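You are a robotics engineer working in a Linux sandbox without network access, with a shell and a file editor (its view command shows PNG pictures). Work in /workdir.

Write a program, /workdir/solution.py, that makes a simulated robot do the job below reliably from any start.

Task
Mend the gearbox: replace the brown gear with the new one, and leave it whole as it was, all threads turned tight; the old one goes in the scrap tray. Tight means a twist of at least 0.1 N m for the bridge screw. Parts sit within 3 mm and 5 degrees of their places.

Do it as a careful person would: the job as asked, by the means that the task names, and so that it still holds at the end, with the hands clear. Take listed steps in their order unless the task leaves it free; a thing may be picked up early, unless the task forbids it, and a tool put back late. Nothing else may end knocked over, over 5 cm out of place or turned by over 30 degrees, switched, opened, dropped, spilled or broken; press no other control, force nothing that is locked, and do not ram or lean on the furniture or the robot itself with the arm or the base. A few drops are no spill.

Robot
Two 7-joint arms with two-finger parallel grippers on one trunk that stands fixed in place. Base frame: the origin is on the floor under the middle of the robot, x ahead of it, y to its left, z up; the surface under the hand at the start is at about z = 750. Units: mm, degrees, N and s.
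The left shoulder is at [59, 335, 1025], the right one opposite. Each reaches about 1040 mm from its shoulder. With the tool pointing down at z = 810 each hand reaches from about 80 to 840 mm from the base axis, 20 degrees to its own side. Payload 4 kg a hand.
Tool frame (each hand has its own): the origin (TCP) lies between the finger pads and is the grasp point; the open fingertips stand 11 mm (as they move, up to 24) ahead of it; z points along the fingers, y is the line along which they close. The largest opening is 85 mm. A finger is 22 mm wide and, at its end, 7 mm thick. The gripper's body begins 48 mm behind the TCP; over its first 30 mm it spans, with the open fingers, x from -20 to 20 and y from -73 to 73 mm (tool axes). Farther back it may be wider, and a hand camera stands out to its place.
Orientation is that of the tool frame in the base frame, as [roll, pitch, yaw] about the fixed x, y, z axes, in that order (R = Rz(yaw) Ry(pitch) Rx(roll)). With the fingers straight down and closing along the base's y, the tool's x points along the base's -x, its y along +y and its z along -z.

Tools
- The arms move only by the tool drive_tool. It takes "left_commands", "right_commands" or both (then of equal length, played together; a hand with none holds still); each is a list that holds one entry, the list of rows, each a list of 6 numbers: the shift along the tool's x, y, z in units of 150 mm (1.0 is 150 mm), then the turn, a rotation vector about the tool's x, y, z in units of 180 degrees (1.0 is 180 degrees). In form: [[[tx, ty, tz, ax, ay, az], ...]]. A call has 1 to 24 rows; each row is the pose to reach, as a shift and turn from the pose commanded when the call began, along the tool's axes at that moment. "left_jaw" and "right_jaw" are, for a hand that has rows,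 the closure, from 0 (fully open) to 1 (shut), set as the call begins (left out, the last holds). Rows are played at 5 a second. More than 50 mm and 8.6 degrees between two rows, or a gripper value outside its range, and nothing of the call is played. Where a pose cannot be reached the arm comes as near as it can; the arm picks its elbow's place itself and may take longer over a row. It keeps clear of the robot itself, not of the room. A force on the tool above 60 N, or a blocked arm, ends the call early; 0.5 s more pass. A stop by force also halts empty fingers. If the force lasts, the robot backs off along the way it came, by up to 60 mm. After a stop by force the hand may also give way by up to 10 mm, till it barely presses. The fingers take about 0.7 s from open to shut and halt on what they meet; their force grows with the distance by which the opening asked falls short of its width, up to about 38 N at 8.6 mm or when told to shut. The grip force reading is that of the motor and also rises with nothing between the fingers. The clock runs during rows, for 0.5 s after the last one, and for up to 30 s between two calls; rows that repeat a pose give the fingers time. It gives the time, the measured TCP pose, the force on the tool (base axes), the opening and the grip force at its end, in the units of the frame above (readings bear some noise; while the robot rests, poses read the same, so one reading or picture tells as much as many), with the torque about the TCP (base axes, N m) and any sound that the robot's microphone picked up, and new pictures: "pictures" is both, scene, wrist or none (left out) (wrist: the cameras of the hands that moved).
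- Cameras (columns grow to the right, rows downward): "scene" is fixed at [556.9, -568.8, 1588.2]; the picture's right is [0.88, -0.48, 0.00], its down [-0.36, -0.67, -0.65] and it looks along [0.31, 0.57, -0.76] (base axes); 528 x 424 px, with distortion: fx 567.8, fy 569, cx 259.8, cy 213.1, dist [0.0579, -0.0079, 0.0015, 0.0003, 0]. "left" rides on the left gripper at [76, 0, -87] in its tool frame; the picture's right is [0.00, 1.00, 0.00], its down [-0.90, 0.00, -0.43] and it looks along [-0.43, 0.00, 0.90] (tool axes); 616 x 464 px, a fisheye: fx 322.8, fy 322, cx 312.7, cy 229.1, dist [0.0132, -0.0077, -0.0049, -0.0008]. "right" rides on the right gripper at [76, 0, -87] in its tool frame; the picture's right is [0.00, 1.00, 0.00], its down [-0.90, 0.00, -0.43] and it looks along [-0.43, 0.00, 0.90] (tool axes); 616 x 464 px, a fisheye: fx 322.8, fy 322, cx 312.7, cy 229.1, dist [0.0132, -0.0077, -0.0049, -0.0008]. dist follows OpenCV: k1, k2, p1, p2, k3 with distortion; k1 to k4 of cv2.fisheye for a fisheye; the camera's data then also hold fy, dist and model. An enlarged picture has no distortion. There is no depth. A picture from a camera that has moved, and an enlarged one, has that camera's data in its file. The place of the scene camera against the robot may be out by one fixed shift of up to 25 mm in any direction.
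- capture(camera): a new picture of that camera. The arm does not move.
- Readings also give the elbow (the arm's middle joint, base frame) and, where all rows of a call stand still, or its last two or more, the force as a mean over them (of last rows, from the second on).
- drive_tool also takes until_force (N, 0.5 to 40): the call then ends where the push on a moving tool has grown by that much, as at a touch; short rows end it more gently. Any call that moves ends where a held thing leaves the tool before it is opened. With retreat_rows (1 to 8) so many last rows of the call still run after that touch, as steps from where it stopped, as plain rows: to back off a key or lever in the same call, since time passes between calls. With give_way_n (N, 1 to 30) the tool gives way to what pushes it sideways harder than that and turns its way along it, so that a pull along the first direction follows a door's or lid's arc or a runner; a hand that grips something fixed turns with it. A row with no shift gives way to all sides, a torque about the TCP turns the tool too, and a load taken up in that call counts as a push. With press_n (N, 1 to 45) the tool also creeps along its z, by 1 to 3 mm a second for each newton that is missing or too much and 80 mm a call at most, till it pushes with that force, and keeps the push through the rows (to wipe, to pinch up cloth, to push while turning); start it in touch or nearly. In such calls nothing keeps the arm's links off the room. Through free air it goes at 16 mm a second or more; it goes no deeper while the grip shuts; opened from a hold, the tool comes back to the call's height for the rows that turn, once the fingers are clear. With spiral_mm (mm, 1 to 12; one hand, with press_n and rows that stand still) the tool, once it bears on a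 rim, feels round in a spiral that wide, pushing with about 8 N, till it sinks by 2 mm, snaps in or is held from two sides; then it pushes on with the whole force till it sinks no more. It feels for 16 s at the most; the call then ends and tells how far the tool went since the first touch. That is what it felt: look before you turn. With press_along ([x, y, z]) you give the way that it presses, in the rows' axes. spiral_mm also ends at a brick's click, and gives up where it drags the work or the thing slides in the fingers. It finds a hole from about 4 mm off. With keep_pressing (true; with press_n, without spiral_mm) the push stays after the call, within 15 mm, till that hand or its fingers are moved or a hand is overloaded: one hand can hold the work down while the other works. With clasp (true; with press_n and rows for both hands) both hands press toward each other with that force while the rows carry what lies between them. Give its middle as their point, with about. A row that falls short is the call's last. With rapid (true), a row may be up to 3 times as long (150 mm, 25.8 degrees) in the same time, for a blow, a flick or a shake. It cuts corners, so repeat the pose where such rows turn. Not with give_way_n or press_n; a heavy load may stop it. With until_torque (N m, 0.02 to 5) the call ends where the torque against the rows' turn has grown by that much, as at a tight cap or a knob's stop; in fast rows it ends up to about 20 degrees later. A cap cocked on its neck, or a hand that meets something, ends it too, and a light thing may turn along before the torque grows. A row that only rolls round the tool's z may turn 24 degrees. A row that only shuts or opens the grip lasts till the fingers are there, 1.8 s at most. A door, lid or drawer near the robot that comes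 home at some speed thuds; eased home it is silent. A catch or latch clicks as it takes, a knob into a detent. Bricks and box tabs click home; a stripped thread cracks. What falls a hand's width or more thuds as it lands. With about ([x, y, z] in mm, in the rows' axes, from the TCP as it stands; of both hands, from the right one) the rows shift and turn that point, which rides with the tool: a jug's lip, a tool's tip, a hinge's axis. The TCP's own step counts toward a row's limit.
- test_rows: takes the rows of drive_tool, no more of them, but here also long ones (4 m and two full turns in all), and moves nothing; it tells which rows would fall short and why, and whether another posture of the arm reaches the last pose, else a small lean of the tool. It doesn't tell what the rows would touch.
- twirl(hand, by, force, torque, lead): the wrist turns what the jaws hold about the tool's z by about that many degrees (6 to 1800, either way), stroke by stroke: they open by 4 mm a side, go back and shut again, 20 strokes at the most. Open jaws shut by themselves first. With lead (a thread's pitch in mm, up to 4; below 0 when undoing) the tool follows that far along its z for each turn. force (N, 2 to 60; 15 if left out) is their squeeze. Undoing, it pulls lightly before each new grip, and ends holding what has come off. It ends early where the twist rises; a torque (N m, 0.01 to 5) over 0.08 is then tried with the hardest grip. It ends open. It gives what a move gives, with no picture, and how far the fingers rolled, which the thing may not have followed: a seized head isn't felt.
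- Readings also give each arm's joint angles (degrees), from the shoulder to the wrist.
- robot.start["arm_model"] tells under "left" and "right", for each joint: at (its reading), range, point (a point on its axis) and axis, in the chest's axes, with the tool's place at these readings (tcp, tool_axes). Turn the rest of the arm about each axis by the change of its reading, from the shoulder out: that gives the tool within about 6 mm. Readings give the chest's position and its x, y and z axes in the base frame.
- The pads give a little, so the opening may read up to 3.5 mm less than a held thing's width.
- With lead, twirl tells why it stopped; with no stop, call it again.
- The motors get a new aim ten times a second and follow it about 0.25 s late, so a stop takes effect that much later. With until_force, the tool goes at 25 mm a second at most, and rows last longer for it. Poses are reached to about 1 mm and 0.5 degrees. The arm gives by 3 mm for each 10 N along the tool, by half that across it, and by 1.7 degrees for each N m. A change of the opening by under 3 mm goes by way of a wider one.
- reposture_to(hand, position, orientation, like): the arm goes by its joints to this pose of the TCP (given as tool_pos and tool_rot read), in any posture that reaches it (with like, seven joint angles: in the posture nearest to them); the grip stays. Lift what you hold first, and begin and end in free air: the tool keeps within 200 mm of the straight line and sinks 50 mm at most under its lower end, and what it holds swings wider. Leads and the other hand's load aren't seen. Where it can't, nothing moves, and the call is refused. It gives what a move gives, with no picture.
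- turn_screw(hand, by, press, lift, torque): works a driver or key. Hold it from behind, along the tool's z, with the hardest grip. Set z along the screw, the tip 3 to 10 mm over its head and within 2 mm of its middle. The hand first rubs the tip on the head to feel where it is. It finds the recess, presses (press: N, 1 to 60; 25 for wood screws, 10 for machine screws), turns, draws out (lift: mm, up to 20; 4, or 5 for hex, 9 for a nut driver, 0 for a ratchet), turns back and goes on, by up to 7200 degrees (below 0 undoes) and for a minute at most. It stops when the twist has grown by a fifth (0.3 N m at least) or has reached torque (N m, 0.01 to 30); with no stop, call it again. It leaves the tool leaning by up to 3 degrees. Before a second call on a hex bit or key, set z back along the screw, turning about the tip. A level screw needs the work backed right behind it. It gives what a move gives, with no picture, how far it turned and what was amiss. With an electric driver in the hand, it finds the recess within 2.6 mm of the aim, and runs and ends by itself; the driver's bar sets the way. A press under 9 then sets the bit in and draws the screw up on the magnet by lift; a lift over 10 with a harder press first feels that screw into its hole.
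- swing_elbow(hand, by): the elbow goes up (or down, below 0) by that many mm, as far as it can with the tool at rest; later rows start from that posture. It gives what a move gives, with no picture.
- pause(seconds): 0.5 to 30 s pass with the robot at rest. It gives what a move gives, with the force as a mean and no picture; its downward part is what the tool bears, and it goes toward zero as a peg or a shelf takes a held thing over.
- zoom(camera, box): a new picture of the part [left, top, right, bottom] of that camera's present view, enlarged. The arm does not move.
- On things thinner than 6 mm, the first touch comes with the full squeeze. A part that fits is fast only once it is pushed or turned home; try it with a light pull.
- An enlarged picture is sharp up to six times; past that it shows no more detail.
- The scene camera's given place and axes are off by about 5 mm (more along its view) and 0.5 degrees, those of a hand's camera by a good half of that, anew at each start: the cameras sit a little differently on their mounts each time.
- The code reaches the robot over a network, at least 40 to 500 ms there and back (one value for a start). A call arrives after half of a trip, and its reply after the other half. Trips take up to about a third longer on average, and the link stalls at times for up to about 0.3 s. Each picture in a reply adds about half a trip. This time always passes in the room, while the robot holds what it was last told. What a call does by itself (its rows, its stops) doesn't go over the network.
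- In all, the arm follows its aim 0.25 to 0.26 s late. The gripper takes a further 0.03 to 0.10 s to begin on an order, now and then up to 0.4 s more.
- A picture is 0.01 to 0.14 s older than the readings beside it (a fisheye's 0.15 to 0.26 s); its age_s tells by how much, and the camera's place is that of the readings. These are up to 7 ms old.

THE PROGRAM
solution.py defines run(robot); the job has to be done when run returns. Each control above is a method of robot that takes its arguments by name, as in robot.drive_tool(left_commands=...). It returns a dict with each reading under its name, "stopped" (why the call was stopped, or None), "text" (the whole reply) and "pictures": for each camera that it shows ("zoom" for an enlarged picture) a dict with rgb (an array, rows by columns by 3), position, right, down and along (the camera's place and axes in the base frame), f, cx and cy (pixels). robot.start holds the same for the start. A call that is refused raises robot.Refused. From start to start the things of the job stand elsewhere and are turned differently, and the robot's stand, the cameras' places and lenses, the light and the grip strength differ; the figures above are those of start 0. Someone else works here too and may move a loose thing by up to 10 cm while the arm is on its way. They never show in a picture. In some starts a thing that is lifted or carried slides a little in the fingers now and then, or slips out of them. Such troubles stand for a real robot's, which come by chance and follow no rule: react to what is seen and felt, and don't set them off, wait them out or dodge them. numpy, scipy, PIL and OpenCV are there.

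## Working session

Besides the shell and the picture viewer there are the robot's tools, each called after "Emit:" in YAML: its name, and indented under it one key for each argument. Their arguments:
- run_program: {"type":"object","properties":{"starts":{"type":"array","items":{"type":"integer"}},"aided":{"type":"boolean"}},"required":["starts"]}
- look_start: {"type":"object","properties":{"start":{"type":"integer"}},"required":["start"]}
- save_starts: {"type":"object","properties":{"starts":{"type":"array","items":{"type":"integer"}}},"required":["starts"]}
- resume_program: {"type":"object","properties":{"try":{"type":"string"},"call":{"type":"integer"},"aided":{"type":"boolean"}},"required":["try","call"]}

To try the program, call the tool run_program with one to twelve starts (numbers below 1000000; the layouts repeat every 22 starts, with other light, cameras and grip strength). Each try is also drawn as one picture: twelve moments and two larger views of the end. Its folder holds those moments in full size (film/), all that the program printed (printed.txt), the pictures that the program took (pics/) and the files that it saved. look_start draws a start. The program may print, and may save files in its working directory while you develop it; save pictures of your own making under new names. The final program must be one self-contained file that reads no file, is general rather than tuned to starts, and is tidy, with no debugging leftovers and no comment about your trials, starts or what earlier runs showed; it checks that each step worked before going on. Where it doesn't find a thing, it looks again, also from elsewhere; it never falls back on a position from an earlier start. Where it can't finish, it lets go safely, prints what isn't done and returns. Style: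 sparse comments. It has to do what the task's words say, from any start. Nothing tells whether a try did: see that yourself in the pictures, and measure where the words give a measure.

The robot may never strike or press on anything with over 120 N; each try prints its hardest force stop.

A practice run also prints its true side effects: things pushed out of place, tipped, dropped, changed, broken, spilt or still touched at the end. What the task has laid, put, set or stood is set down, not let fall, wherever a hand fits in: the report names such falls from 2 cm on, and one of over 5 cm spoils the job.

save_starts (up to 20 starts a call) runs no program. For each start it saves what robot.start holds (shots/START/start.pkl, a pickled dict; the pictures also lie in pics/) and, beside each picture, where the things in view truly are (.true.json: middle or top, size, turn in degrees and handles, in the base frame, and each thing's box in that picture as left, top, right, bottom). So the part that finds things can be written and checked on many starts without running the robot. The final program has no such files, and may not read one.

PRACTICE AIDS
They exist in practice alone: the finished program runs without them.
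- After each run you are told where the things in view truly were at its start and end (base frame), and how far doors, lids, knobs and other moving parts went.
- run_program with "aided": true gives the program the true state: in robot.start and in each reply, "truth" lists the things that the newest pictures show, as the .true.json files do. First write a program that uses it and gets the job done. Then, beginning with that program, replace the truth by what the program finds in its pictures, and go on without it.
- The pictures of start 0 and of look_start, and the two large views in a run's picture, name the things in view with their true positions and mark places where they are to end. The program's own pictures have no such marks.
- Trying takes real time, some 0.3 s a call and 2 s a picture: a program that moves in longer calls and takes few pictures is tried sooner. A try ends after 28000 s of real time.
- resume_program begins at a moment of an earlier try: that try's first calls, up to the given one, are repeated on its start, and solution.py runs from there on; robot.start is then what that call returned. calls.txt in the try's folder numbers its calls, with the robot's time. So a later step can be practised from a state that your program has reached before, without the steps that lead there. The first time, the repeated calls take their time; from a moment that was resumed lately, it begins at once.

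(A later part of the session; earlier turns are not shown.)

```bash
cd /workdir; cat src/e_job.py
```

```text
STROKE, THREAD_STROKES = 312.0, 7  # a roll of the wrist, and how many of them a screw's thread takes
SCREW_HEAD, HEAD_HEIGHT, SCREW_OPENING = 10.6, 3.7, 16.0
TIGHT = 0.1  # N m
BRIDGE_PATCH, TRAY_PATCH = ((15, 42), (135, 190)), ((88, 125), (88, 125))
COARSE, FINE = (6, 5, 4, 3, 2, 1.5, 1, 0.7, 0.5, 0.4), (2.5, 1.8, 1.2, 0.8, 0.6, 0.5, 0.4)


class Job:
    def __init__(self, robot):
        self.left, self.right = Arm(robot, "left"), Arm(robot, "right")
        self.troubles = (Mishap, robot.Refused, ValueError)
        self.arm = self.right
        self.box = self.rests = None
        self.places = {}  # where parts were last seen or put
        self.mounted = {OLD, BLUE}
        self.undone = []

    def steps(self):
        return [("find the gearbox", self.find_gearbox),
                ("undo the first screw", lambda: self.undo(SCREWS[1])),
                ("undo the second screw", lambda: self.undo(SCREWS[0])),
                ("lay the bridge aside", self.remove_bridge),
                ("lay the blue gear aside", self.remove_blue),
                ("put the brown gear in the scrap tray", self.scrap_old),
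                ("fit the new gear", lambda: self.install(NEW, self.right)),
                ("fit the blue gear", lambda: self.install(BLUE, self.left)),
                ("put the bridge back", self.replace_bridge),
                ("tighten the first screw", lambda: self.tighten(SCREWS[0])),
                ("tighten the second screw", lambda: self.tighten(SCREWS[1])),
                ("look the gearbox over", lambda: self.inspect(GEARBOX))]

    # Seeing

    def use(self, arm):
        (self.left if arm is self.right else self.right).park()
        self.arm = arm
        if arm.box is None:
            self.survey(arm)
        return arm

    def find_gearbox(self):
        self.left.park()
        self.right.park()
        for x, y in ((620, -40), (620, -220), (560, 120), (480, -80), (760, -80)):
            self.right.travel(self.right.viewpoint(np.array([x, y, 850.0]), 280), 85, rest=1)
            view = self.right.capture()
            for pose in red_oblongs(view, Pose((x, y, TABLE + 99)), 330, *BRIDGE_PATCH):
                self.box = max(pose, pose.moved(0, UP * 180), key=lambda p: np.percentile(
                    blueness(view.plan(p @ Pose((0, OUTPUT_AXLE, -19)), 24, 2)[1]), 80))
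                self.use(self.right)
                return
        raise Mishap("no red bridge in sight")

    def survey(self, arm):
        """Three views of the whole gearbox give its pose and the error of this hand's camera mount."""
        views = arm.look_round(self.box.p, 195)
        arm.mount[:] = 0
        pose = fit(views, BRIDGE, self.box, (15, 15, 3, 0, 0, 5), (14, 11, 8, 6, 4, 3))[0]
        pose, share, mount = fit(views, GEARBOX, pose, (10, 10, 10, 0, 0, 5), COARSE, (2, 2, 4, 0.15, 0.15, 0.03))
        if share < 0.55:
            raise Mishap("the gearbox is not seen clearly")
        arm.mount[:], arm.box, self.box = mount, pose, pose

    def track(self, view, shape, others=()):
        """The gearbox has a little play in its nest, so it is measured anew before each fine move."""
        arm = self.arm
        others = list(others) + [(gear, arm.box @ gear.seat) for gear in self.mounted]
        pose, share, _ = fit([view], shape, arm.box, (1.5, 1.5, 0.1, 0, 0, 0.5), (4, 3) + FINE, others=others)
        if share < 0.45:
            raise Mishap("the gearbox is not seen clearly")
        arm.box = pose

    def inspect(self, shape):
        arm = self.arm
        view = arm.look(arm.box.at(UP * -10), 100, 190, arm.box.yaw, 20)
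        self.track(view, shape)
        return view

    def on_axle(self, view, gear, rises=(0,)):
        """The gear's pose if it is on its axle, at about one of these heights above its seat."""
        above = [(BLUE, self.arm.box @ BLUE.seat)] if gear is not BLUE and BLUE in self.mounted else []
        for rise in rises:
            guess = (self.arm.box @ gear.seat).moved(UP * rise)
            pose, share = locate_gear([view], gear, guess, 2, others=above)
            if share > 0.45 and np.linalg.norm(pose.p - guess.p) < 3 and pose.tilt < 4:
                return pose
        return None

    def find_gear(self, gear, view):
        """A gear's pose: on its axle in this view of the gearbox, or else wherever it lies."""
        arm, pose = self.arm, self.on_axle(view, gear, (0, 4, 8, 12))
        if pose is not None:
            self.mounted.add(gear)
            return pose
        self.mounted.discard(gear)
        stations = [self.box.at([x, y * arm.side, z]) for x, y, z in (
            (50, 190, BOARD_TOP), (100, 0, BOARD_TOP), (20, 330, BOARD_TOP), (-90, 100, BOARD_TOP),
            (0, 0, PLATE_TOP + 10), (-90, -60, BOARD_TOP), (50, -190, BOARD_TOP))]
        for station in ([self.places[gear].p] if gear in self.places else []) + stations:
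            view = arm.look(station, 170, 280, self.box.yaw, 25)
            for place in gear_candidates(view, Pose(station + UP * 6), 190, gear):
                pose, share = locate_gear([arm.zoom(place, 60)], gear, Pose(place - UP * gear.face), 12, 21, (3, 3, 5, 4, 4, 4))
                if share > 0.55:
                    self.places[gear] = pose
                    return pose
        raise Mishap(f"the {gear.name} is not in sight")

    def find_bridge(self):
        """The bridge's pose, on the gearbox or on the board."""
        arm = self.arm
        for station in ((0, 0, 0), (-60, 120, BOARD_TOP + 8), (60, 120, BOARD_TOP + 8), (-60, -80, BOARD_TOP + 8)):
            plane = arm.box @ Pose(station)
            for pose in red_oblongs(arm.look(plane.p, 170, 280, self.box.yaw, 25), plane, 190, *BRIDGE_PATCH):
                pose = Pose.level(pose.p, self.box.yaw + wrap(pose.yaw - self.box.yaw, 180))
                pose, share, _ = fit(arm.look_round(pose.p, 230), BRIDGE, pose, (8, 8, 8, 5, 0.2, 5), (11, 8) + COARSE)
                if share > 0.5:
                    return pose
        raise Mishap("the bridge is not in sight")

    def resight(self, part, pose):
        """A part's pose, seen from just above it, if it lies about where it should."""
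        if part is BRIDGE:
            seen, share, _ = fit([self.arm.zoom(pose.at([0, -15, 0]), 90)], BRIDGE, pose, (3, 3, 0.3, 0, 0, 2), COARSE)
        else:
            seen, share = locate_gear([self.arm.zoom(pose.at(UP * 12), 55)], part, pose, 8, 7)
        if share < 0.5 or np.linalg.norm(seen.p - pose.p) > 8:
            raise Mishap(f"the {part.name} does not lie where it should")
        return seen

    def board_view(self):
        """A view of the board's free half, beside the motor's end of the gearbox."""
        plane = self.arm.box @ Pose((-30, 180, BOARD_TOP))
        return self.arm.look(plane.p, 160, 290, self.box.yaw, 25), plane

    def free_spot(self, radius):
        view, plane = self.board_view()
        points, bare, seen = bare_board(view, plane, 150)
        room = cv2.distanceTransform(np.pad(bare & seen, 1).astype(np.uint8), cv2.DIST_L2, 5)[1:-1, 1:-1]
        if room.max() < radius + 2:
            raise Mishap("no free place on the board")
        best = np.minimum(room, radius + 12) - 0.01 * np.linalg.norm(points - plane.p, axis=2)
        return points[np.unravel_index(best.argmax(), best.shape)]

    # Screws

    def screw_pose(self, y, height):
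        """Fingertips round a screw at a height above the bridge, as upright as the reach allows."""
        arm = self.arm
        head = arm.box.at([0, y, height])
        for lean in np.arange(0, 12, 0.5):
            R = attitude(heading_of(arm.aim.R), lean, arm.outward(head))
            pose = Pose(head - R[:, 2] * tip_reach(SCREW_HEAD), R)
            if arm.reaches(pose):
                break
        return pose

    def touch(self, y, gap, expected):
        """How far above the bridge, as it is seen, the fingertips meet something."""
        arm = self.arm
        arm.go(self.screw_pose(y, expected + 14), gap)
        if arm.go(self.screw_pose(y, expected + 4), step=2.5, until_force=4):
            arm.go(self.screw_pose(y, expected - 5), step=0.8, until_force=3)
        return arm.tool.p[2] - self.screw_pose(y, 0).p[2]

    def take_screw(self, y):
        """Bring the nearer hand's open fingers round a screw; gives the height at which they touch the bridge."""
        head = self.box.at([0, y, 0])
        arm = self.use(min((self.left, self.right), key=lambda a: np.linalg.norm(head - a.shoulder)))
        arm.travel(arm.within_reach(Pose(head + UP * 65, attitude(-25 * arm.side))), 85, rest=2)
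        self.track(arm.zoom(arm.box.at([0, y / 3, 0]), 110), GEARBOX)
        floor = self.touch(y, SCREW_OPENING, 0)
        if abs(floor) > 3:
            raise Mishap("the fingers did not come down beside the screw")
        arm.go(self.screw_pose(y, floor + 1.5))
        return floor

    def wind_back(self, way, y, height):
        """Open, and roll to where a stroke begins; way is 1 for tightening, -1 for undoing, 0 for mid-range."""
        arm = self.arm
        sink = arm.aim.p[2] - self.screw_pose(y, height).p[2]
        arm.roll(-way * STROKE / 2 - arm.side * arm.wrist, sink, SCREW_OPENING)

    def leave_screw(self, y):
        self.arm.jaw(SCREW_OPENING)
        self.arm.go(self.screw_pose(y, 20))
        self.arm.roll(-self.arm.side * self.arm.wrist)

    def on_head(self):
        return abs(self.arm.gap - SCREW_HEAD) < 2

    def undo(self, y, strokes_made=0):
        """Turn a screw until it lifts freely, and leave it standing in the bridge."""
        floor, arm = self.take_screw(y), self.arm
        for stroke in range(strokes_made, 2 * THREAD_STROKES):
            self.wind_back(-1, y, floor + min(0.2 + 0.3 * stroke, 1.0))
            arm.roll(-STROKE, -0.3 * min(stroke, 3), 0, until_torque=1)
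            if stroke >= THREAD_STROKES - 1 and self.on_head() and self.lifts_freely():
                return self.leave_screw(y)
        raise Mishap("the screw does not come free")

    def lifts_freely(self):
        arm, start = self.arm, self.arm.aim
        free = all(arm.go(start.moved(UP * rise), rest=4) and arm.force[2] > -1.5 for rise in (2, 3.5))
        arm.go(start.moved(UP * 0.3), step=1)
        return free

    def bears(self, torque, angle, **options):
        """Twist steadily; tells whether the screw resisted with that torque."""
        self.arm.roll(angle, per_row=6, until_torque=torque, **options)
        return "torque" in (self.arm.stopped or "")

    def head_is_down(self, y, floor):
        return abs(self.touch(y, 0, floor + HEAD_HEIGHT) - floor - HEAD_HEIGHT) < 0.8

    def run_in(self, y, floor):
        """Turn a screw until its head lies on the bridge; tells whether the fingers' pinch has made it tight."""
        arm = self.arm
        for stroke in range(3 * THREAD_STROKES):
            self.wind_back(1, y, floor + np.clip(2.7 - 0.4 * stroke, 0.6, 1.5))
            arm.roll(STROKE, 0.9 if stroke < 5 else 0.3, 0, until_torque=0.3)
            if stroke == 0 and not self.on_head():
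                raise Mishap("no screw stands in the bridge")
            if stroke > THREAD_STROKES and stroke % 2 == 0:
                self.wind_back(0, y, floor + 0.6)
                arm.jaw(0)
                tight = self.bears(1.4 * TIGHT, 60)
                self.leave_screw(y)
                if self.head_is_down(y, floor):
                    return tight
                arm.go(self.screw_pose(y, 20))
                arm.go(self.screw_pose(y, 14), SCREW_OPENING, rest=3)
                arm.go(self.screw_pose(y, floor + 1), step=3, until_force=8)
        raise Mishap("the screw does not draw home")

    def wring(self, y, floor, torque):
        """Twist a screw with the shut fingertips pressed on its head, which takes the arm's force, not the grip's."""
        arm = self.arm
        head = arm.box.at([0, y, 0])
        arm.go(arm.within_reach(Pose(head + UP * 50, attitude(arm.outward(head) + 22))))
        if not self.head_is_down(y, floor):
            raise Mishap("the fingertips did not come down on the screw")
        arm.play(np.zeros((6, 6)), press_n=45, keep_pressing=True)
        tight = self.bears(torque, 54, press_n=45)
        arm.go(arm.within_reach(arm.aim.moved(UP * 45)), step=15, rest=3)
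        return tight

    def tighten(self, y):
        floor = self.take_screw(y)
        if not self.run_in(y, floor):
            for _ in range(3):
                self.wring(y, floor, 3 * TIGHT)
            if not any(self.wring(y, floor, 1.2 * TIGHT) for _ in range(3)):
                self.undone.append("confirm the twist of a bridge screw")
        self.arm.go(self.screw_pose(y, 25))

    # Carrying

    def clearance(self, tool, gap, spare):
        """How near the hand comes to the gearbox, the part spare apart."""
        box = self.arm.box
        points = (box.inv() @ tool).at(hand_points(gap))
        plate = (np.c_[abs(points[:, :2]), points[:, 2]] - [38, 88, PLATE_TOP]).max(1).min()
        return min([plate, FRAME.distance(points)] + [g.distance(points - g.seat.p) for g in self.mounted if g is not spare])

    def easiest(self, options, tool_of, part):
        """The option whose tool pose is within reach, clear of the gearbox, and nearest to pointing outward."""
        arm = self.arm

        def cost(option):
            tool = tool_of(option)
            askew = abs(wrap(heading_of(tool.R) - arm.outward(tool.p)))
            return (max(arm.stretch(tool.moved(UP * 35)) - REACH + 5, 0) + (askew / 45) ** 2 + np.degrees(np.arccos(-tool.R[2, 2])) / 12
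                    + 0.6 * max(7 - self.clearance(tool, part.width + 9, part), 0))

        return min(options, key=cost)

    def pick_gear(self, gear, pose, bound_for):
        """Take a gear by its pinion or hub."""
        arm, on_axle = self.arm, gear in self.mounted
        out = attitude(arm.outward(bound_for)) @ attitude(0).T
        leans = [a for a in range(12, 40, 3) if arm.reaches(Pose(bound_for + UP * 50, out) @ gear.grip(0, a - 3))] or [39]
        grips = [gear.grip(h, a) for h in range(15, 360, 30 if gear.pinion else 15) for a in leans
                 if abs(wrap(pose.yaw + h - arm.outward(pose.p))) < 100]
        grip = self.easiest(grips, lambda g: pose @ g, gear)
        if not on_axle:
            arm.travel((pose @ grip).moved(UP * 60), 85, rest=2)
            seen = self.resight(gear, pose)
            pose = seen @ Pose.level((0, 0, 0), round((seen.inv() @ pose).yaw / gear.symmetry) * gear.symmetry)
        arm.travel(pose @ Pose(UP * 30) @ grip, gear.width + 9)
        arm.go(pose @ grip, step=2.5, until_force=5)
        if np.linalg.norm(arm.tool.p - (pose @ grip).p) > 3.5:
            raise Mishap(f"the fingers met something above the {gear.name}")
        arm.close_on(gear, pose)
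        if on_axle:
            if not arm.shift(UP * (AXLE_TOP - gear.seat.p[2] + 6), step=4, until_force=15):
                raise Mishap(f"the {gear.name} sticks on its axle")
            self.mounted.remove(gear)
        else:
            uphill = unit(UP - pose.R[:, 2] * pose.R[2, 2]) * 6 * (pose.tilt > 4)
            arm.shift(uphill + UP * 1.5, step=3)
            arm.shift(UP * 25, step=8)

    def set_down(self, place):
        """Lower the load until it is borne, and let go."""
        arm = self.arm
        tool = arm.holding_at(place)
        arm.travel(tool.moved(UP * 25))
        if arm.go(tool.moved(UP * 5), step=4, until_force=5):
            arm.go(tool.moved(UP * -8), step=1.0, until_force=3)
        part, place = arm.load, Pose.level((arm.tool @ arm.held).p, place.yaw)
        arm.release()
        arm.shift(UP * 45, rest=2)
        if part is not OLD:
            self.places[part] = self.resight(part, place)

    def lay_gear(self, point):
        places = [Pose.level(point, yaw) for yaw in range(0, 360, 10)]
        self.set_down(self.easiest(places, self.arm.holding_at, self.arm.load))

    def thread_on(self, tool, above, twists=()):
        """Lower a part from above its axle to the tool's seated pose; tells whether it got there."""
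        arm = self.arm
        arm.settle(tool.moved(UP * (above + 3)))
        if not arm.go(tool.moved(UP * (above - 7 if above > 10 else -2)), step=1.0, until_force=7) and arm.tool.p[2] - tool.p[2] > above - 3:
            return False
        for twist in (tool,) + tuple(twists):
            left = arm.tool.p[2] - tool.p[2]
            if twist is not tool:
                arm.go(twist.moved(UP * (left + 1)))
            if above > 10:
                arm.go(twist.moved(UP * -3), step=1.4, until_force=7)
            if arm.tool.p[2] - tool.p[2] < 2:
                return True
        return False

    # Gears

    def remove_blue(self):
        self.use(self.left)
        spot = self.free_spot(BLUE.radius)
        self.pick_gear(BLUE, self.find_gear(BLUE, self.inspect(FRAME)), spot)
        self.lay_gear(spot)

    def find_tray(self):
        arm = self.arm
        stations = [self.box.at([x, y, BOARD_TOP]) for x, y in ((30, 250), (30, 380), (120, 250), (-60, 250))]
        for station in stations:
            view = arm.look(station - self.box.R[:, 0] * 70 * (arm.load is not None), 200, 290, self.box.yaw, 25)
            for pose in red_oblongs(view, Pose(station + UP * 25), 200, *TRAY_PATCH):
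                return pose.moved(UP * -21)
        raise Mishap("the scrap tray is not in sight")

    def old_in_tray(self):
        tray = self.find_tray()
        return locate_gear([self.arm.zoom(tray.p, 70)], OLD, tray, 22)[1] > 0.35

    def scrap_old(self):
        self.use(self.left)
        if OLD in self.mounted or not self.old_in_tray():
            self.pick_gear(OLD, self.find_gear(OLD, self.inspect(FRAME)), self.box.at([0, 330, BOARD_TOP]))
            self.lay_gear(self.find_tray().p)
            if not self.old_in_tray():
                raise Mishap("the brown gear does not lie in the tray")

    def meshing_yaw(self, gear, view):
        """The turn, in the gearbox's frame, at which a gear's teeth fall between those of the pinion that drives it."""
        arm = self.arm
        if gear is NEW:
            score, pinion = best_ring(view, arm.box @ Pose((0, MOTOR_SHAFT, -29)), 2, 12, np.array([1.0, 0.0, -1.0]))
            pinion = pinion if score > 0.3 else None
        else:
            pinion = self.on_axle(view, NEW)
        if pinion is None:
            raise Mishap("the driving pinion is not seen")
        return 90 - wrap(pinion.yaw - arm.box.yaw + 90, 30) * 12 / gear.teeth + 180 / gear.teeth

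    def install(self, gear, arm):
        self.use(arm)
        view = self.inspect(FRAME)
        if self.on_axle(view, gear) is not None:
            return self.mounted.add(gear)
        mesh, pitch = self.meshing_yaw(gear, view), 360 / gear.teeth
        self.pick_gear(gear, self.find_gear(gear, view), arm.box.at(gear.seat.p))
        above = AXLE_TOP - gear.seat.p[2]

        def tool(yaw):
            return arm.holding_at(arm.box @ Pose.level(gear.seat.p, yaw))

        yaw = self.easiest(mesh + pitch * np.arange(gear.teeth), tool, gear)
        for _ in range(5):
            arm.travel(tool(yaw).moved(UP * (above + 10)), rest=2)
            view = arm.zoom(arm.box.at(gear.seat.p + UP * 25), 95)
            pose, share = locate_gear([view], gear, view.tool @ arm.held, 8, 14)
            if share < 0.45:
                raise Mishap(f"the {gear.name} is not seen between the fingers")
            self.track(view, FRAME, [(gear, pose)])
            yaw += pitch * round(((view.tool @ arm.held).inv() @ pose).yaw / pitch)
            arm.held = view.tool.inv() @ pose
            if self.thread_on(tool(yaw), above, [tool(yaw + a) for a in (3, -3, 6)]):
                break
            arm.shift(UP * (tool(yaw).p[2] + above + 10 - arm.aim.p[2]), step=6)
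        else:
            raise Mishap(f"the {gear.name} does not go onto its axle")
        arm.release()
        arm.shift(UP * 35)
        self.mounted.add(gear)
        if self.on_axle(self.inspect(FRAME), gear) is None:
            raise Mishap(f"the {gear.name} does not sit home")

    # The bridge

    def on_posts(self, pose):
        return np.linalg.norm(pose.p - self.arm.box.p) < 2.5 and pose.tilt < 1.5

    def bridge_in_hand(self):
        """A view of the gearbox past the held bridge, and the bridge's pose if it is seen."""
        view = self.arm.zoom(self.arm.box.at([0, -20, 0]), 95)
        pose, share, _ = fit([view], BRIDGE, view.tool @ self.arm.held, (3, 3, 2, 2, 0.05, 1), COARSE)
        return view, pose if share > 0.5 else None

    def pick_bridge(self, pose, bound_for):
        """Take the bridge by its sides, with the screws hanging in it."""
        arm = self.arm
        depth = np.clip(pose.p[2] - arm.box.p[2] - BOARD_TOP - 1, 4.5, 11.3)
        for lean in range(18, 46, 3):
            R = attitude(-90, lean)
            grip = Pose([0, -15, 11 * np.sin(np.radians(lean)) - depth] - R[:, 2] * tip_reach(BRIDGE.width), R)
            if all(arm.reaches((p @ grip).moved(UP * 30)) for p in (pose, bound_for)):
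                break
        arm.travel((pose @ grip).moved(UP * 45), 60, rest=2)
        pose = self.resight(BRIDGE, pose)
        arm.go((pose @ grip).moved(UP * 22), BRIDGE.width + 10)
        arm.go(pose @ grip, step=2.0, until_force=4)
        if np.linalg.norm(arm.tool.p - (pose @ grip).p) > 3.5:
            raise Mishap("the fingers met something above the bridge")
        arm.close_on(BRIDGE, pose)
        free = arm.shift(UP * 20, step=1.5, rest=2, until_force=10)
        if free and self.on_posts(pose):
            seen = self.bridge_in_hand()[1]
            free = seen is not None and seen.tilt < 2.5  # a screw that still holds tips the bridge in the fingers
        if not free:
            arm.go(arm.holding_at(pose), step=1.5, until_force=10)
            arm.release()
            raise Mishap("the bridge is held down")

    def remove_bridge(self):
        arm = self.use(self.left)
        if self.rests is None:
            view, plane = self.board_view()
            rests = find_rests(view, plane.moved(UP * 8), 150)
            if rests is None:
                raise Mishap("the bridge's rests are not in sight")
            self.rests, pose = Pose(rests + UP * 6, arm.box.R), arm.box
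        else:
            pose = self.find_bridge()
            if self.on_posts(pose):
                for y in SCREWS:
                    self.undo(y, THREAD_STROKES - 1)
                self.use(arm)
        self.pick_bridge(pose, self.rests)
        self.set_down(self.rests)

    def seat_bridge(self):
        arm = self.arm
        for _ in range(5):
            arm.travel(arm.holding_at(arm.box).moved(UP * 19), rest=2)
            view, pose = self.bridge_in_hand()
            if pose is None:
                raise Mishap("the bridge is not seen between the fingers")
            self.track(view, FRAME, [(BRIDGE, pose)])
            arm.held = view.tool.inv() @ pose
            if self.thread_on(arm.holding_at(arm.box), 8):
                arm.release()
                return arm.shift(UP * 35)
            arm.shift(UP * 14, step=4)
        raise Mishap("the bridge does not go onto the axles")

    def replace_bridge(self):
        arm = self.use(self.left)
        pose = self.places.pop(BRIDGE, None) or self.find_bridge()
        if not self.on_posts(pose):
            self.pick_bridge(pose, arm.box)
            self.seat_bridge()
        self.inspect(GEARBOX)

    # Mishaps

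    def recover(self):
        """Get clear of the work, and set down what is held."""
        arm = self.arm
        if arm.load is None:
            arm.jaw(min(arm.gap + 6, 85))
        arm.go(arm.within_reach(arm.aim.moved(UP * max(CLEAR - arm.aim.p[2], 1))), step=8, until_force=20)
        if arm.load is BRIDGE:
            self.set_down(self.rests)
        elif arm.load is not None:
            self.lay_gear(self.places[arm.load].p if arm.load in self.places else self.free_spot(arm.load.radius))
        arm.park()

    def attempt(self, name, step, tries=4):
        for _ in range(tries):
            try:
                step()
                return True
            except self.troubles as trouble:
                print(f"Could not {name}: {trouble}")
                if step != self.recover:
                    self.attempt("get clear", self.recover)
        return False


def run(robot):
    job = Job(robot)
    steps = job.steps()
    for i, (name, step) in enumerate(steps):
        if not job.attempt(name, step):
            job.undone += [name for name, _ in steps[i:]]
            break
    job.attempt("draw the hand back", job.arm.park)
    print("Not done: " + "; ".join(job.undone) if job.undone else "The gearbox is mended.")
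```

```bash
cd /workdir; cat src/a_geom.py src/b_arm.py; cat devhook.py; cat part.sh
```

```text
from contextlib import suppress

import cv2
import numpy as np
from scipy.spatial.transform import Rotation

UP = np.array([0.0, 0.0, 1.0])
WRIST = 309.5  # from the TCP back to the wrist
REACH = 727.0  # from the shoulder to the wrist
CAMERA = np.array([76.4, 0.0, -86.7])  # a hand camera's nominal place in the tool frame
POSTURE = [-13, 18, 0, 95, 0, 60, 0]  # joint angles well away from their ends
TABLE = 750.0
CLEAR = 910.0  # TCP height at which a hand passes over the work


def turn(rotvec):
    return Rotation.from_rotvec(rotvec, degrees=True).as_matrix()


def rotvec(R):
    return Rotation.from_matrix(R).as_rotvec(degrees=True)


def unit(v):
    return np.asarray(v, float) / np.maximum(np.linalg.norm(v, axis=-1, keepdims=True), 1e-9)


def wrap(angle, period=360.0):
    return (angle + period / 2) % period - period / 2


def bearing(v):
    return float(np.degrees(np.arctan2(v[1], v[0])))


def swing(axis):
    """The shortest turn, as a rotation vector, that takes UP to axis."""
    across = np.cross(UP, axis)
    return unit(across) * np.degrees(np.arctan2(np.linalg.norm(across), axis[2]))


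class Pose:
    def __init__(self, p=(0, 0, 0), R=np.eye(3)):
        self.p, self.R = np.array(p, float), np.array(R, float)

    @staticmethod
    def level(p, yaw):
        return Pose(p, turn(UP * yaw))

    def __matmul__(self, other):
        return Pose(self.at(other.p), self.R @ other.R)

    def at(self, points):
        return np.asarray(points, float) @ self.R.T + self.p

    def inv(self):
        return Pose(-self.R.T @ self.p, self.R.T)

    def moved(self, shift, by=(0, 0, 0)):
        """Shifted, and turned about its own origin, both in base axes."""
        return Pose(self.p + shift, turn(by) @ self.R)

    @property
    def tilt(self):
        return float(np.linalg.norm(swing(self.R[:, 2])))

    @property
    def yaw(self):
        return bearing(turn(-swing(self.R[:, 2])) @ self.R[:, 0])
class Mishap(Exception):
    """A step went wrong in a way that another try may mend."""


def attitude(heading, lean=0.0, towards=None):
    """Fingers down, the camera on the side of heading, the fingertips leant that way (or towards another bearing)."""
    leaning = turn(UP * (heading if towards is None else towards)) @ [0, -lean, 0]
    return turn(leaning) @ turn(UP * heading) @ np.diag([1.0, -1.0, -1.0])


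def heading_of(R):
    return bearing(turn(-swing(-R[:, 2])) @ R[:, 0])


class Arm:
    """One arm. Rows count from the commanded pose, which is not reported, so aim keeps track of it."""

    def __init__(self, robot, name):
        self.robot, self.name, self.side = robot, name, 1 if name == "left" else -1
        start = robot.start
        self.read(start)
        self.aim, self.doubt = self.tool, 0.1
        self.box = None  # the gearbox's pose by this arm's own readings
        self.load = self.held = None  # the part in the fingers, and its pose in the tool's frame
        self.lens = start["pictures"][name]
        self.mount = np.zeros(6)
        self.camera = Pose(CAMERA, self.tool.R.T @ View.pose_of(self.lens).R)
        self.offsets = []  # of the pictures' camera places against the tool's readings
        joints = np.array(start["arm_model"][name]["point"])
        self.shoulder = np.array(start["chest position"]) + [joints[0, 0], joints[0, 1], joints[1, 2]]

    def read(self, reply):
        def value(key):
            return np.array(reply[f"{self.name}_{key}"], float)

        self.tool = Pose(value("tool_pos"), Rotation.from_euler("xyz", value("tool_rot"), degrees=True).as_matrix())
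        self.force, self.torque = value("ft_force"), value("ft_torque")
        self.gap, self.joints = float(value("finger_gap")), value("joint angles")
        self.wrist = self.joints[6]
        self.stopped = reply["stopped"]

    def stretch(self, pose):
        return float(np.linalg.norm(pose.at([0, 0, -WRIST]) - self.shoulder))

    def reaches(self, pose):
        return self.stretch(pose) < REACH

    def within_reach(self, pose):
        inward = unit((self.shoulder - pose.at([0, 0, -WRIST])) * [1, 1, 0])
        return pose.moved(1.1 * max(self.stretch(pose) - REACH, 0) * inward)

    def outward(self, point):
        return bearing(point - self.shoulder)

    def play(self, rows, gap=None, **options):
        """Rows of shift (mm) and turn (degrees) in the tool's axes; tells whether they were played to the end."""
        rows = np.array(rows, float)
        order = {f"{self.name}_commands": [(rows / [150, 150, 150, 180, 180, 180]).tolist()]}
        if gap is not None:
            order[f"{self.name}_jaw"] = float(np.clip(1 - gap / 85, 0, 1))
        reply = self.robot.drive_tool(**order, **options)
        self.read(reply)
        short = bool(self.stopped) or "out of reach" in reply["text"]
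        path = np.vstack([np.zeros(6), rows])
        scatter = 0.5 + (np.diff(path[:, :3], axis=0) ** 2).sum(1).max() / 400  # the arm swings out after fast rows
        if short:
            path = np.concatenate([np.linspace(a, b, 40) for a, b in zip(path, path[1:])])
            got = self.aim.inv() @ self.tool
            askew = (Rotation.from_rotvec(path[:, 3:], degrees=True).inv() * Rotation.from_matrix(got.R)).magnitude()
            rows = path[[np.argmin(((path[:, :3] - got.p) ** 2).sum(1) + (60 * askew) ** 2)]]
            self.doubt += 0.5
        self.aim = self.aim @ Pose(rows[-1, :3], turn(rows[-1, 3:]))
        off, askew = self.tool.p - self.aim.p, rotvec(self.tool.R @ self.aim.R.T)
        free = np.linalg.norm(self.force) < 2.7
        if "press_n" in options or "now the measured one" in reply["text"]:
            self.aim, self.doubt = self.tool, 0.5
        elif free and max(np.linalg.norm(off), 2 * np.linalg.norm(askew)) > 4 + scatter:
            self.aim, self.doubt = self.tool, 2 * scatter
        elif free and not short and np.linalg.norm(rows[-1, :3]) > 8:
            gain = self.doubt / (self.doubt + scatter)
            self.aim, self.doubt = self.aim.moved(gain * off, gain * askew), (1 - gain) * self.doubt + 0.02
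        if self.load is not None and gap is None and self.gap < self.load.width - 6:
            part, self.load = self.load, None
            raise Mishap(f"the {part.name} slipped out of the fingers")
        if self.stopped and "until_force" not in options and "until_torque" not in options:
            raise Mishap(self.stopped)
        return not short

    def follow(self, way, gap=None, **options):
        for i in range(0, len(way), 24):
            rows = [self.aim.inv() @ p for p in way[i:i + 24]]
            if not self.play([np.r_[r.p, rotvec(r.R)] for r in rows], gap, **options):
                return False
        return True

    def go(self, pose, gap=None, step=45.0, rest=0, **options):
        """Along a straight line, rolling the way that the wrist allows; rest is a number of still rows at the end."""
        first, last = (np.r_[p.p, swing(-p.R[:, 2])[:2], heading_of(p.R)] for p in (self.aim, pose))
        roll = wrap(last[5] - first[5])
        last[5] = first[5] + min((roll, roll - 360, roll + 360), key=lambda r: max(abs(self.wrist - self.side * r), 175))
        count = int(max(1, np.ceil(np.linalg.norm((last - first)[:3]) / step), np.ceil(np.linalg.norm((last - first)[3:]) / 7.5)))
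        way = [Pose(w[:3], turn([w[3], w[4], 0]) @ attitude(w[5])) for w in np.linspace(first, last, count + 1)[1:]]
        return self.follow(way + way[-1:] * rest, gap, **options)

    def shift(self, by, **options):
        return self.go(self.aim.moved(by), **options)

    def jaw(self, gap):
        self.play(np.zeros((1, 6)), gap)

    def roll(self, angle, sink=0.0, gap=None, per_row=24.0, rest=0, **options):
        """About the tool's z and along it, once the fingers have had time to take their new opening."""
        share = np.linspace(0, 1, int(np.ceil(max(abs(angle) / per_row, min(2 * abs(sink), 20), 1))) + 1)[1:]
        share = np.r_[np.zeros(0 if gap is None else 3), share, np.ones(rest)]
        return self.play(np.outer(share, [0, 0, sink, 0, 0, angle]), gap, **options)

    def settle(self, pose):
        """Go there, and wait a little if the arm still stands beside it."""
        self.go(pose, rest=2)
        for _ in range(3):
            if np.linalg.norm((self.tool.p - pose.p)[:2]) > 0.7:
                self.go(pose, rest=1)

    def travel(self, pose, gap=None, rest=0):
        """Up, across above the work, and down; with a load gently, and no higher than it needs."""
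        height, step = CLEAR, 45
        if self.load is not None:
            height, step = self.box.p[2] + 20 - (self.aim.R @ self.held.p)[2], 25
        if np.linalg.norm((pose.p - self.aim.p)[:2]) > 15 or np.linalg.norm(rotvec(pose.R @ self.aim.R.T)) > 10:
            if self.aim.p[2] < height - 3:
                self.go(self.within_reach(self.aim.moved(UP * (height - self.aim.p[2]))), step=step)
            if pose.p[2] < height - 3:
                self.go(self.within_reach(pose.moved(UP * (height - pose.p[2]))), gap, step)
        return self.go(pose, gap, step, rest)

    def close_on(self, part, pose):
        self.play(np.zeros((3, 6)), 0)
        if abs(self.gap - part.width) > 2.5:
            self.jaw(part.width + 12)
            raise Mishap(f"the fingers missed the {part.name}")
        self.load, self.held = part, self.tool.inv() @ pose

    def holding_at(self, pose):
        """The tool's pose that brings the load to this one."""
        return pose @ self.held.inv()

    def release(self):
        width, self.load = self.gap, None
        self.play(np.zeros((2, 6)), width + 9)

    def park(self):
        """Beside the work, and out of a posture that leaves a joint little room."""
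        home = Pose((480, 440 * self.side, 1020), attitude(12 * self.side, 10))
        if np.linalg.norm(home.p - self.aim.p) > 10:
            self.travel(home)
        if self.joints[1] < 0 or abs(self.joints - POSTURE).max() > 75:
            with suppress(self.robot.Refused):
                self.read(self.robot.reposture_to(
                    hand=self.name, position=home.p.tolist(), like=POSTURE,
                    orientation=Rotation.from_matrix(home.R).as_euler("xyz", degrees=True).tolist()))
                self.aim, self.doubt = self.tool, 0.5

    def viewpoint(self, point, distance, heading=0.0, lean=25.0, towards=None):
        """The pose that shows a point just beyond the fingertips, leant further where the reach asks for it."""
        sight = self.camera.at(distance * unit([0, -0.12, 1]))
        away = turn(UP * self.outward(point)) @ [0, -1, 0]
        for more in range(0, 60, 3):
            R = turn(away * more) @ attitude(heading, lean, towards)
            pose = Pose(point - R @ sight, R)
            if self.reaches(pose):
                break
        return pose

    def view(self, picture):
        told = View.pose_of(picture)
        self.offsets.append(told.p - self.tool.at(CAMERA))
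        told = told.moved(-np.median(self.offsets, axis=0))
        return View(picture, told, self.mount, told @ self.camera.inv(), self.gap)

    def capture(self):
        return self.view(self.robot.capture(camera=self.name)["pictures"][self.name])

    def zoom(self, point, half):
        """An enlarged picture of what lies within half (mm) of a point."""
        wide = View(self.lens, self.tool @ self.camera, self.mount)
        height, width = wide.rgb.shape[:2]
        size = np.clip(self.lens["f"] * np.arctan(half / np.linalg.norm(point - wide.told.p)), 20, height / 2 - 1)
        u = np.clip(wide.project(point), size, [width - size, height - size])
        box = [int(v) for v in np.r_[u - size, u + size]]
        return self.view(self.robot.zoom(camera=self.name, box=box)["pictures"]["zoom"])

    def look(self, point, half, distance, *stance):
        self.travel(self.viewpoint(point, distance, *stance), 85 if self.load is None else None, rest=2)
        return self.zoom(point, half)

    def look_round(self, point, distance):
        out = self.outward(point)
        lean = np.linalg.norm(swing(-self.viewpoint(point, distance, out, 0).R[:, 2]))
        return [self.look(point, 110, distance, out + aside, lean + more, out)
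                for aside, more in ((-70 * self.side, 0), (0, 30), (70 * self.side, 0))]


import pickle as _pk, time as _tm
np.set_printoptions(precision=2, suppress=True, linewidth=220)
_STD = ('time_s', 'left_', 'right_', 'chest', 'right joints allow', 'left joints allow')
_LOG = []
_OUT = open('log.txt', 'w')
def note(*a): print(*a, file=_OUT, flush=True)
class Spy:
    def __init__(s, robot):
        s.r = robot; s.start = robot.start; s.Refused = robot.Refused; s.n = 0; s.last = robot.start; s.truth = {}
        s.keep(robot.start)
    def keep(s, r):
        for t in r.get('truth') or []: s.truth[t['name']] = t
    def __getattr__(s, k):
        def call(**a):
            r = getattr(s.r, k)(**a); s.n += 1; s.keep(r)
            if 'time_s' in r: s.last = r
            s.fresh = r
            if k == 'reposture_to': note(f' #{s.n} reposture', a['hand'], r[a['hand'] + '_tool_pos'], r[a['hand'] + '_joint angles'], [l[:200] for l in r['text'].split('\n') if not l.startswith(_STD)])
            return r
        return call
_play, _view = Arm.play, Arm.view
def play(s, rows, gap=None, **k):
    try: ok = _play(s, rows, gap, **k)
    except Mishap as e: note(f" #{s.robot.n} MISHAP {e}", s.tool.p, s.gap, len(rows), [l[:200] for l in s.robot.last['text'].split('\n') if not l.startswith(_STD)]); raise
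    r = s.robot.last
    ex = [l[:160] for l in r['text'].split('\n') if not l.startswith(_STD)]
    note(f" #{s.robot.n} {r['time_s']:.1f} {s.name[0]} n{len(rows)}", s.tool.p.round(1), 'e', s.tool.p - s.aim.p, rotvec(s.tool.R @ s.aim.R.T).round(1), 'F', s.force, 'T', s.torque,
          'gap', s.gap, r[s.name + '_grip_force'], 'q', np.round(r[s.name + '_joint angles']).astype(int), k or '', ex or '')
    return ok
def view(s, picture):
    v = _view(s, picture)
    if picture is not s.lens:
        note(f" #{s.robot.n} picture {len(_LOG)} {s.name}")
        v.index = len(_LOG)
        _LOG.append(dict(pic=picture, p=s.tool.p, R=s.tool.R, hand=s.name, gap=s.gap, truth=s.robot.fresh.get('truth'), tag='', mount=s.mount.copy(), told=(v.told.p, v.told.R), tool=(v.tool.p, v.tool.R)))
        _pk.dump(_LOG[-1], open(f'pic{v.index:03d}.pkl', 'wb'))
    return v
Arm.play, Arm.view = play, view
def show(p): return f"{p.p} yaw {p.yaw:.2f} tilt {swing(p.R[:,2])[:2]}"
def _trace(name, fmt):
    f = globals()[name]
    def g(*a, **k):
        r = f(*a, **k); note('   ', name, fmt(a, r)); return r
    globals()[name] = g
_fit = fit
def fit(views, shape, pose, *a, **k):
    r = _fit(views, shape, pose, *a, **k)
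    for n in ('BRIDGE', 'FRAME', 'GEARBOX'):
        if shape is globals()[n]: note('    fit', n, show(r[0]), 'moved', r[0].p - pose.p, round(r[1], 2), '' if r[2] is None else r[2], 'in tool', (views[0].tool.inv() @ r[0]).p)
    return r
_trace('locate_gear', lambda a, r: f"{a[1].name} {show(r[0])} {r[1]:.2f} in tool {(a[0][0].tool.inv() @ r[0]).p}")
_trace('gear_candidates', lambda a, r: r)
_trace('find_rests', lambda a, r: r)
_NAMES = {'NEW': NEW, 'OLD': OLD, 'BLUE': BLUE, 'BRIDGE': BRIDGE}
def _state(job):
    n = {v: k for k, v in _NAMES.items()}; P = lambda p: None if p is None else (p.p.tolist(), p.R.tolist())
    return dict(box=P(job.box), places={n[k]: P(v) for k, v in job.places.items()}, mounted=[n[g] for g in job.mounted], arm=job.arm.name,
                arms={a.name: (P(a.box), a.mount.tolist(), P(a.aim), {k: np.asarray(v).tolist() for k, v in a.lens.items() if k != 'rgb'}, P(a.camera), a.shoulder.tolist(), np.array(a.offsets).tolist()) for a in (job.left, job.right)})
_steps = Job.steps
RESUME = None
def steps(job):
    out = []
    for i, (name, f) in enumerate(_steps(job)):
        def g(i=i, name=name, f=f):
            r = job.left.robot
            note(f'STEP {i} {name} after call {r.n}'); open(f'state{i}.txt', 'a').write(repr((i, r.n, _state(job))) + '\n')
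            t = r.last['time_s']; f(); print(f"{i}: {r.last['time_s'] - t:.0f}s", end='; ')
        out.append((name, g))
    if RESUME:
        i, n, s = RESUME; P = lambda p: None if p is None else Pose(*p)
        job.box = P(s['box']); job.places = {_NAMES[k]: P(v) for k, v in s['places'].items()}; job.mounted = {_NAMES[k] for k in s['mounted']}; job.arm = getattr(job, s['arm'])
        for a in (job.left, job.right):
            b, m, aim, lens, cam, sh, offs = s['arms'][a.name]; a.box = P(b); a.mount[:] = m; a.aim = P(aim); a.camera = P(cam); a.shoulder = np.array(sh); a.offsets = list(np.array(offs))
        job.left.robot.n = n; out = out[i:]
    return out
Job.steps = steps
_run = run
def run(robot):
    spy = Spy(robot)
    if RESUME:
        spy.start = dict(robot.start); arms = RESUME[2]['arms']
        spy.start['pictures'] = {k: dict(v[3], rgb=np.zeros((464, 616, 3), np.uint8)) for k, v in arms.items()}
        spy.start['arm_model'] = {k: {'point': np.zeros((7, 3))} for k in arms}
    try:
        _run(spy)
    except Exception as e:
        import traceback; note(traceback.format_exc()); print('ERR', repr(e))
#!/bin/bash
# part.sh run_start step [from] [count]
awk -v s="^STEP $2 " '$0~s{f=1} f&&/^STEP/&&$0!~s{exit} f' runs/$1/log.txt | sed -E 's/ +/ /g; s/ q \[[^]]*\]//; s/ T \[[^]]*\]//' | cut -c1-210 | tail -n +${3:-1} | head -${4:-30}
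```

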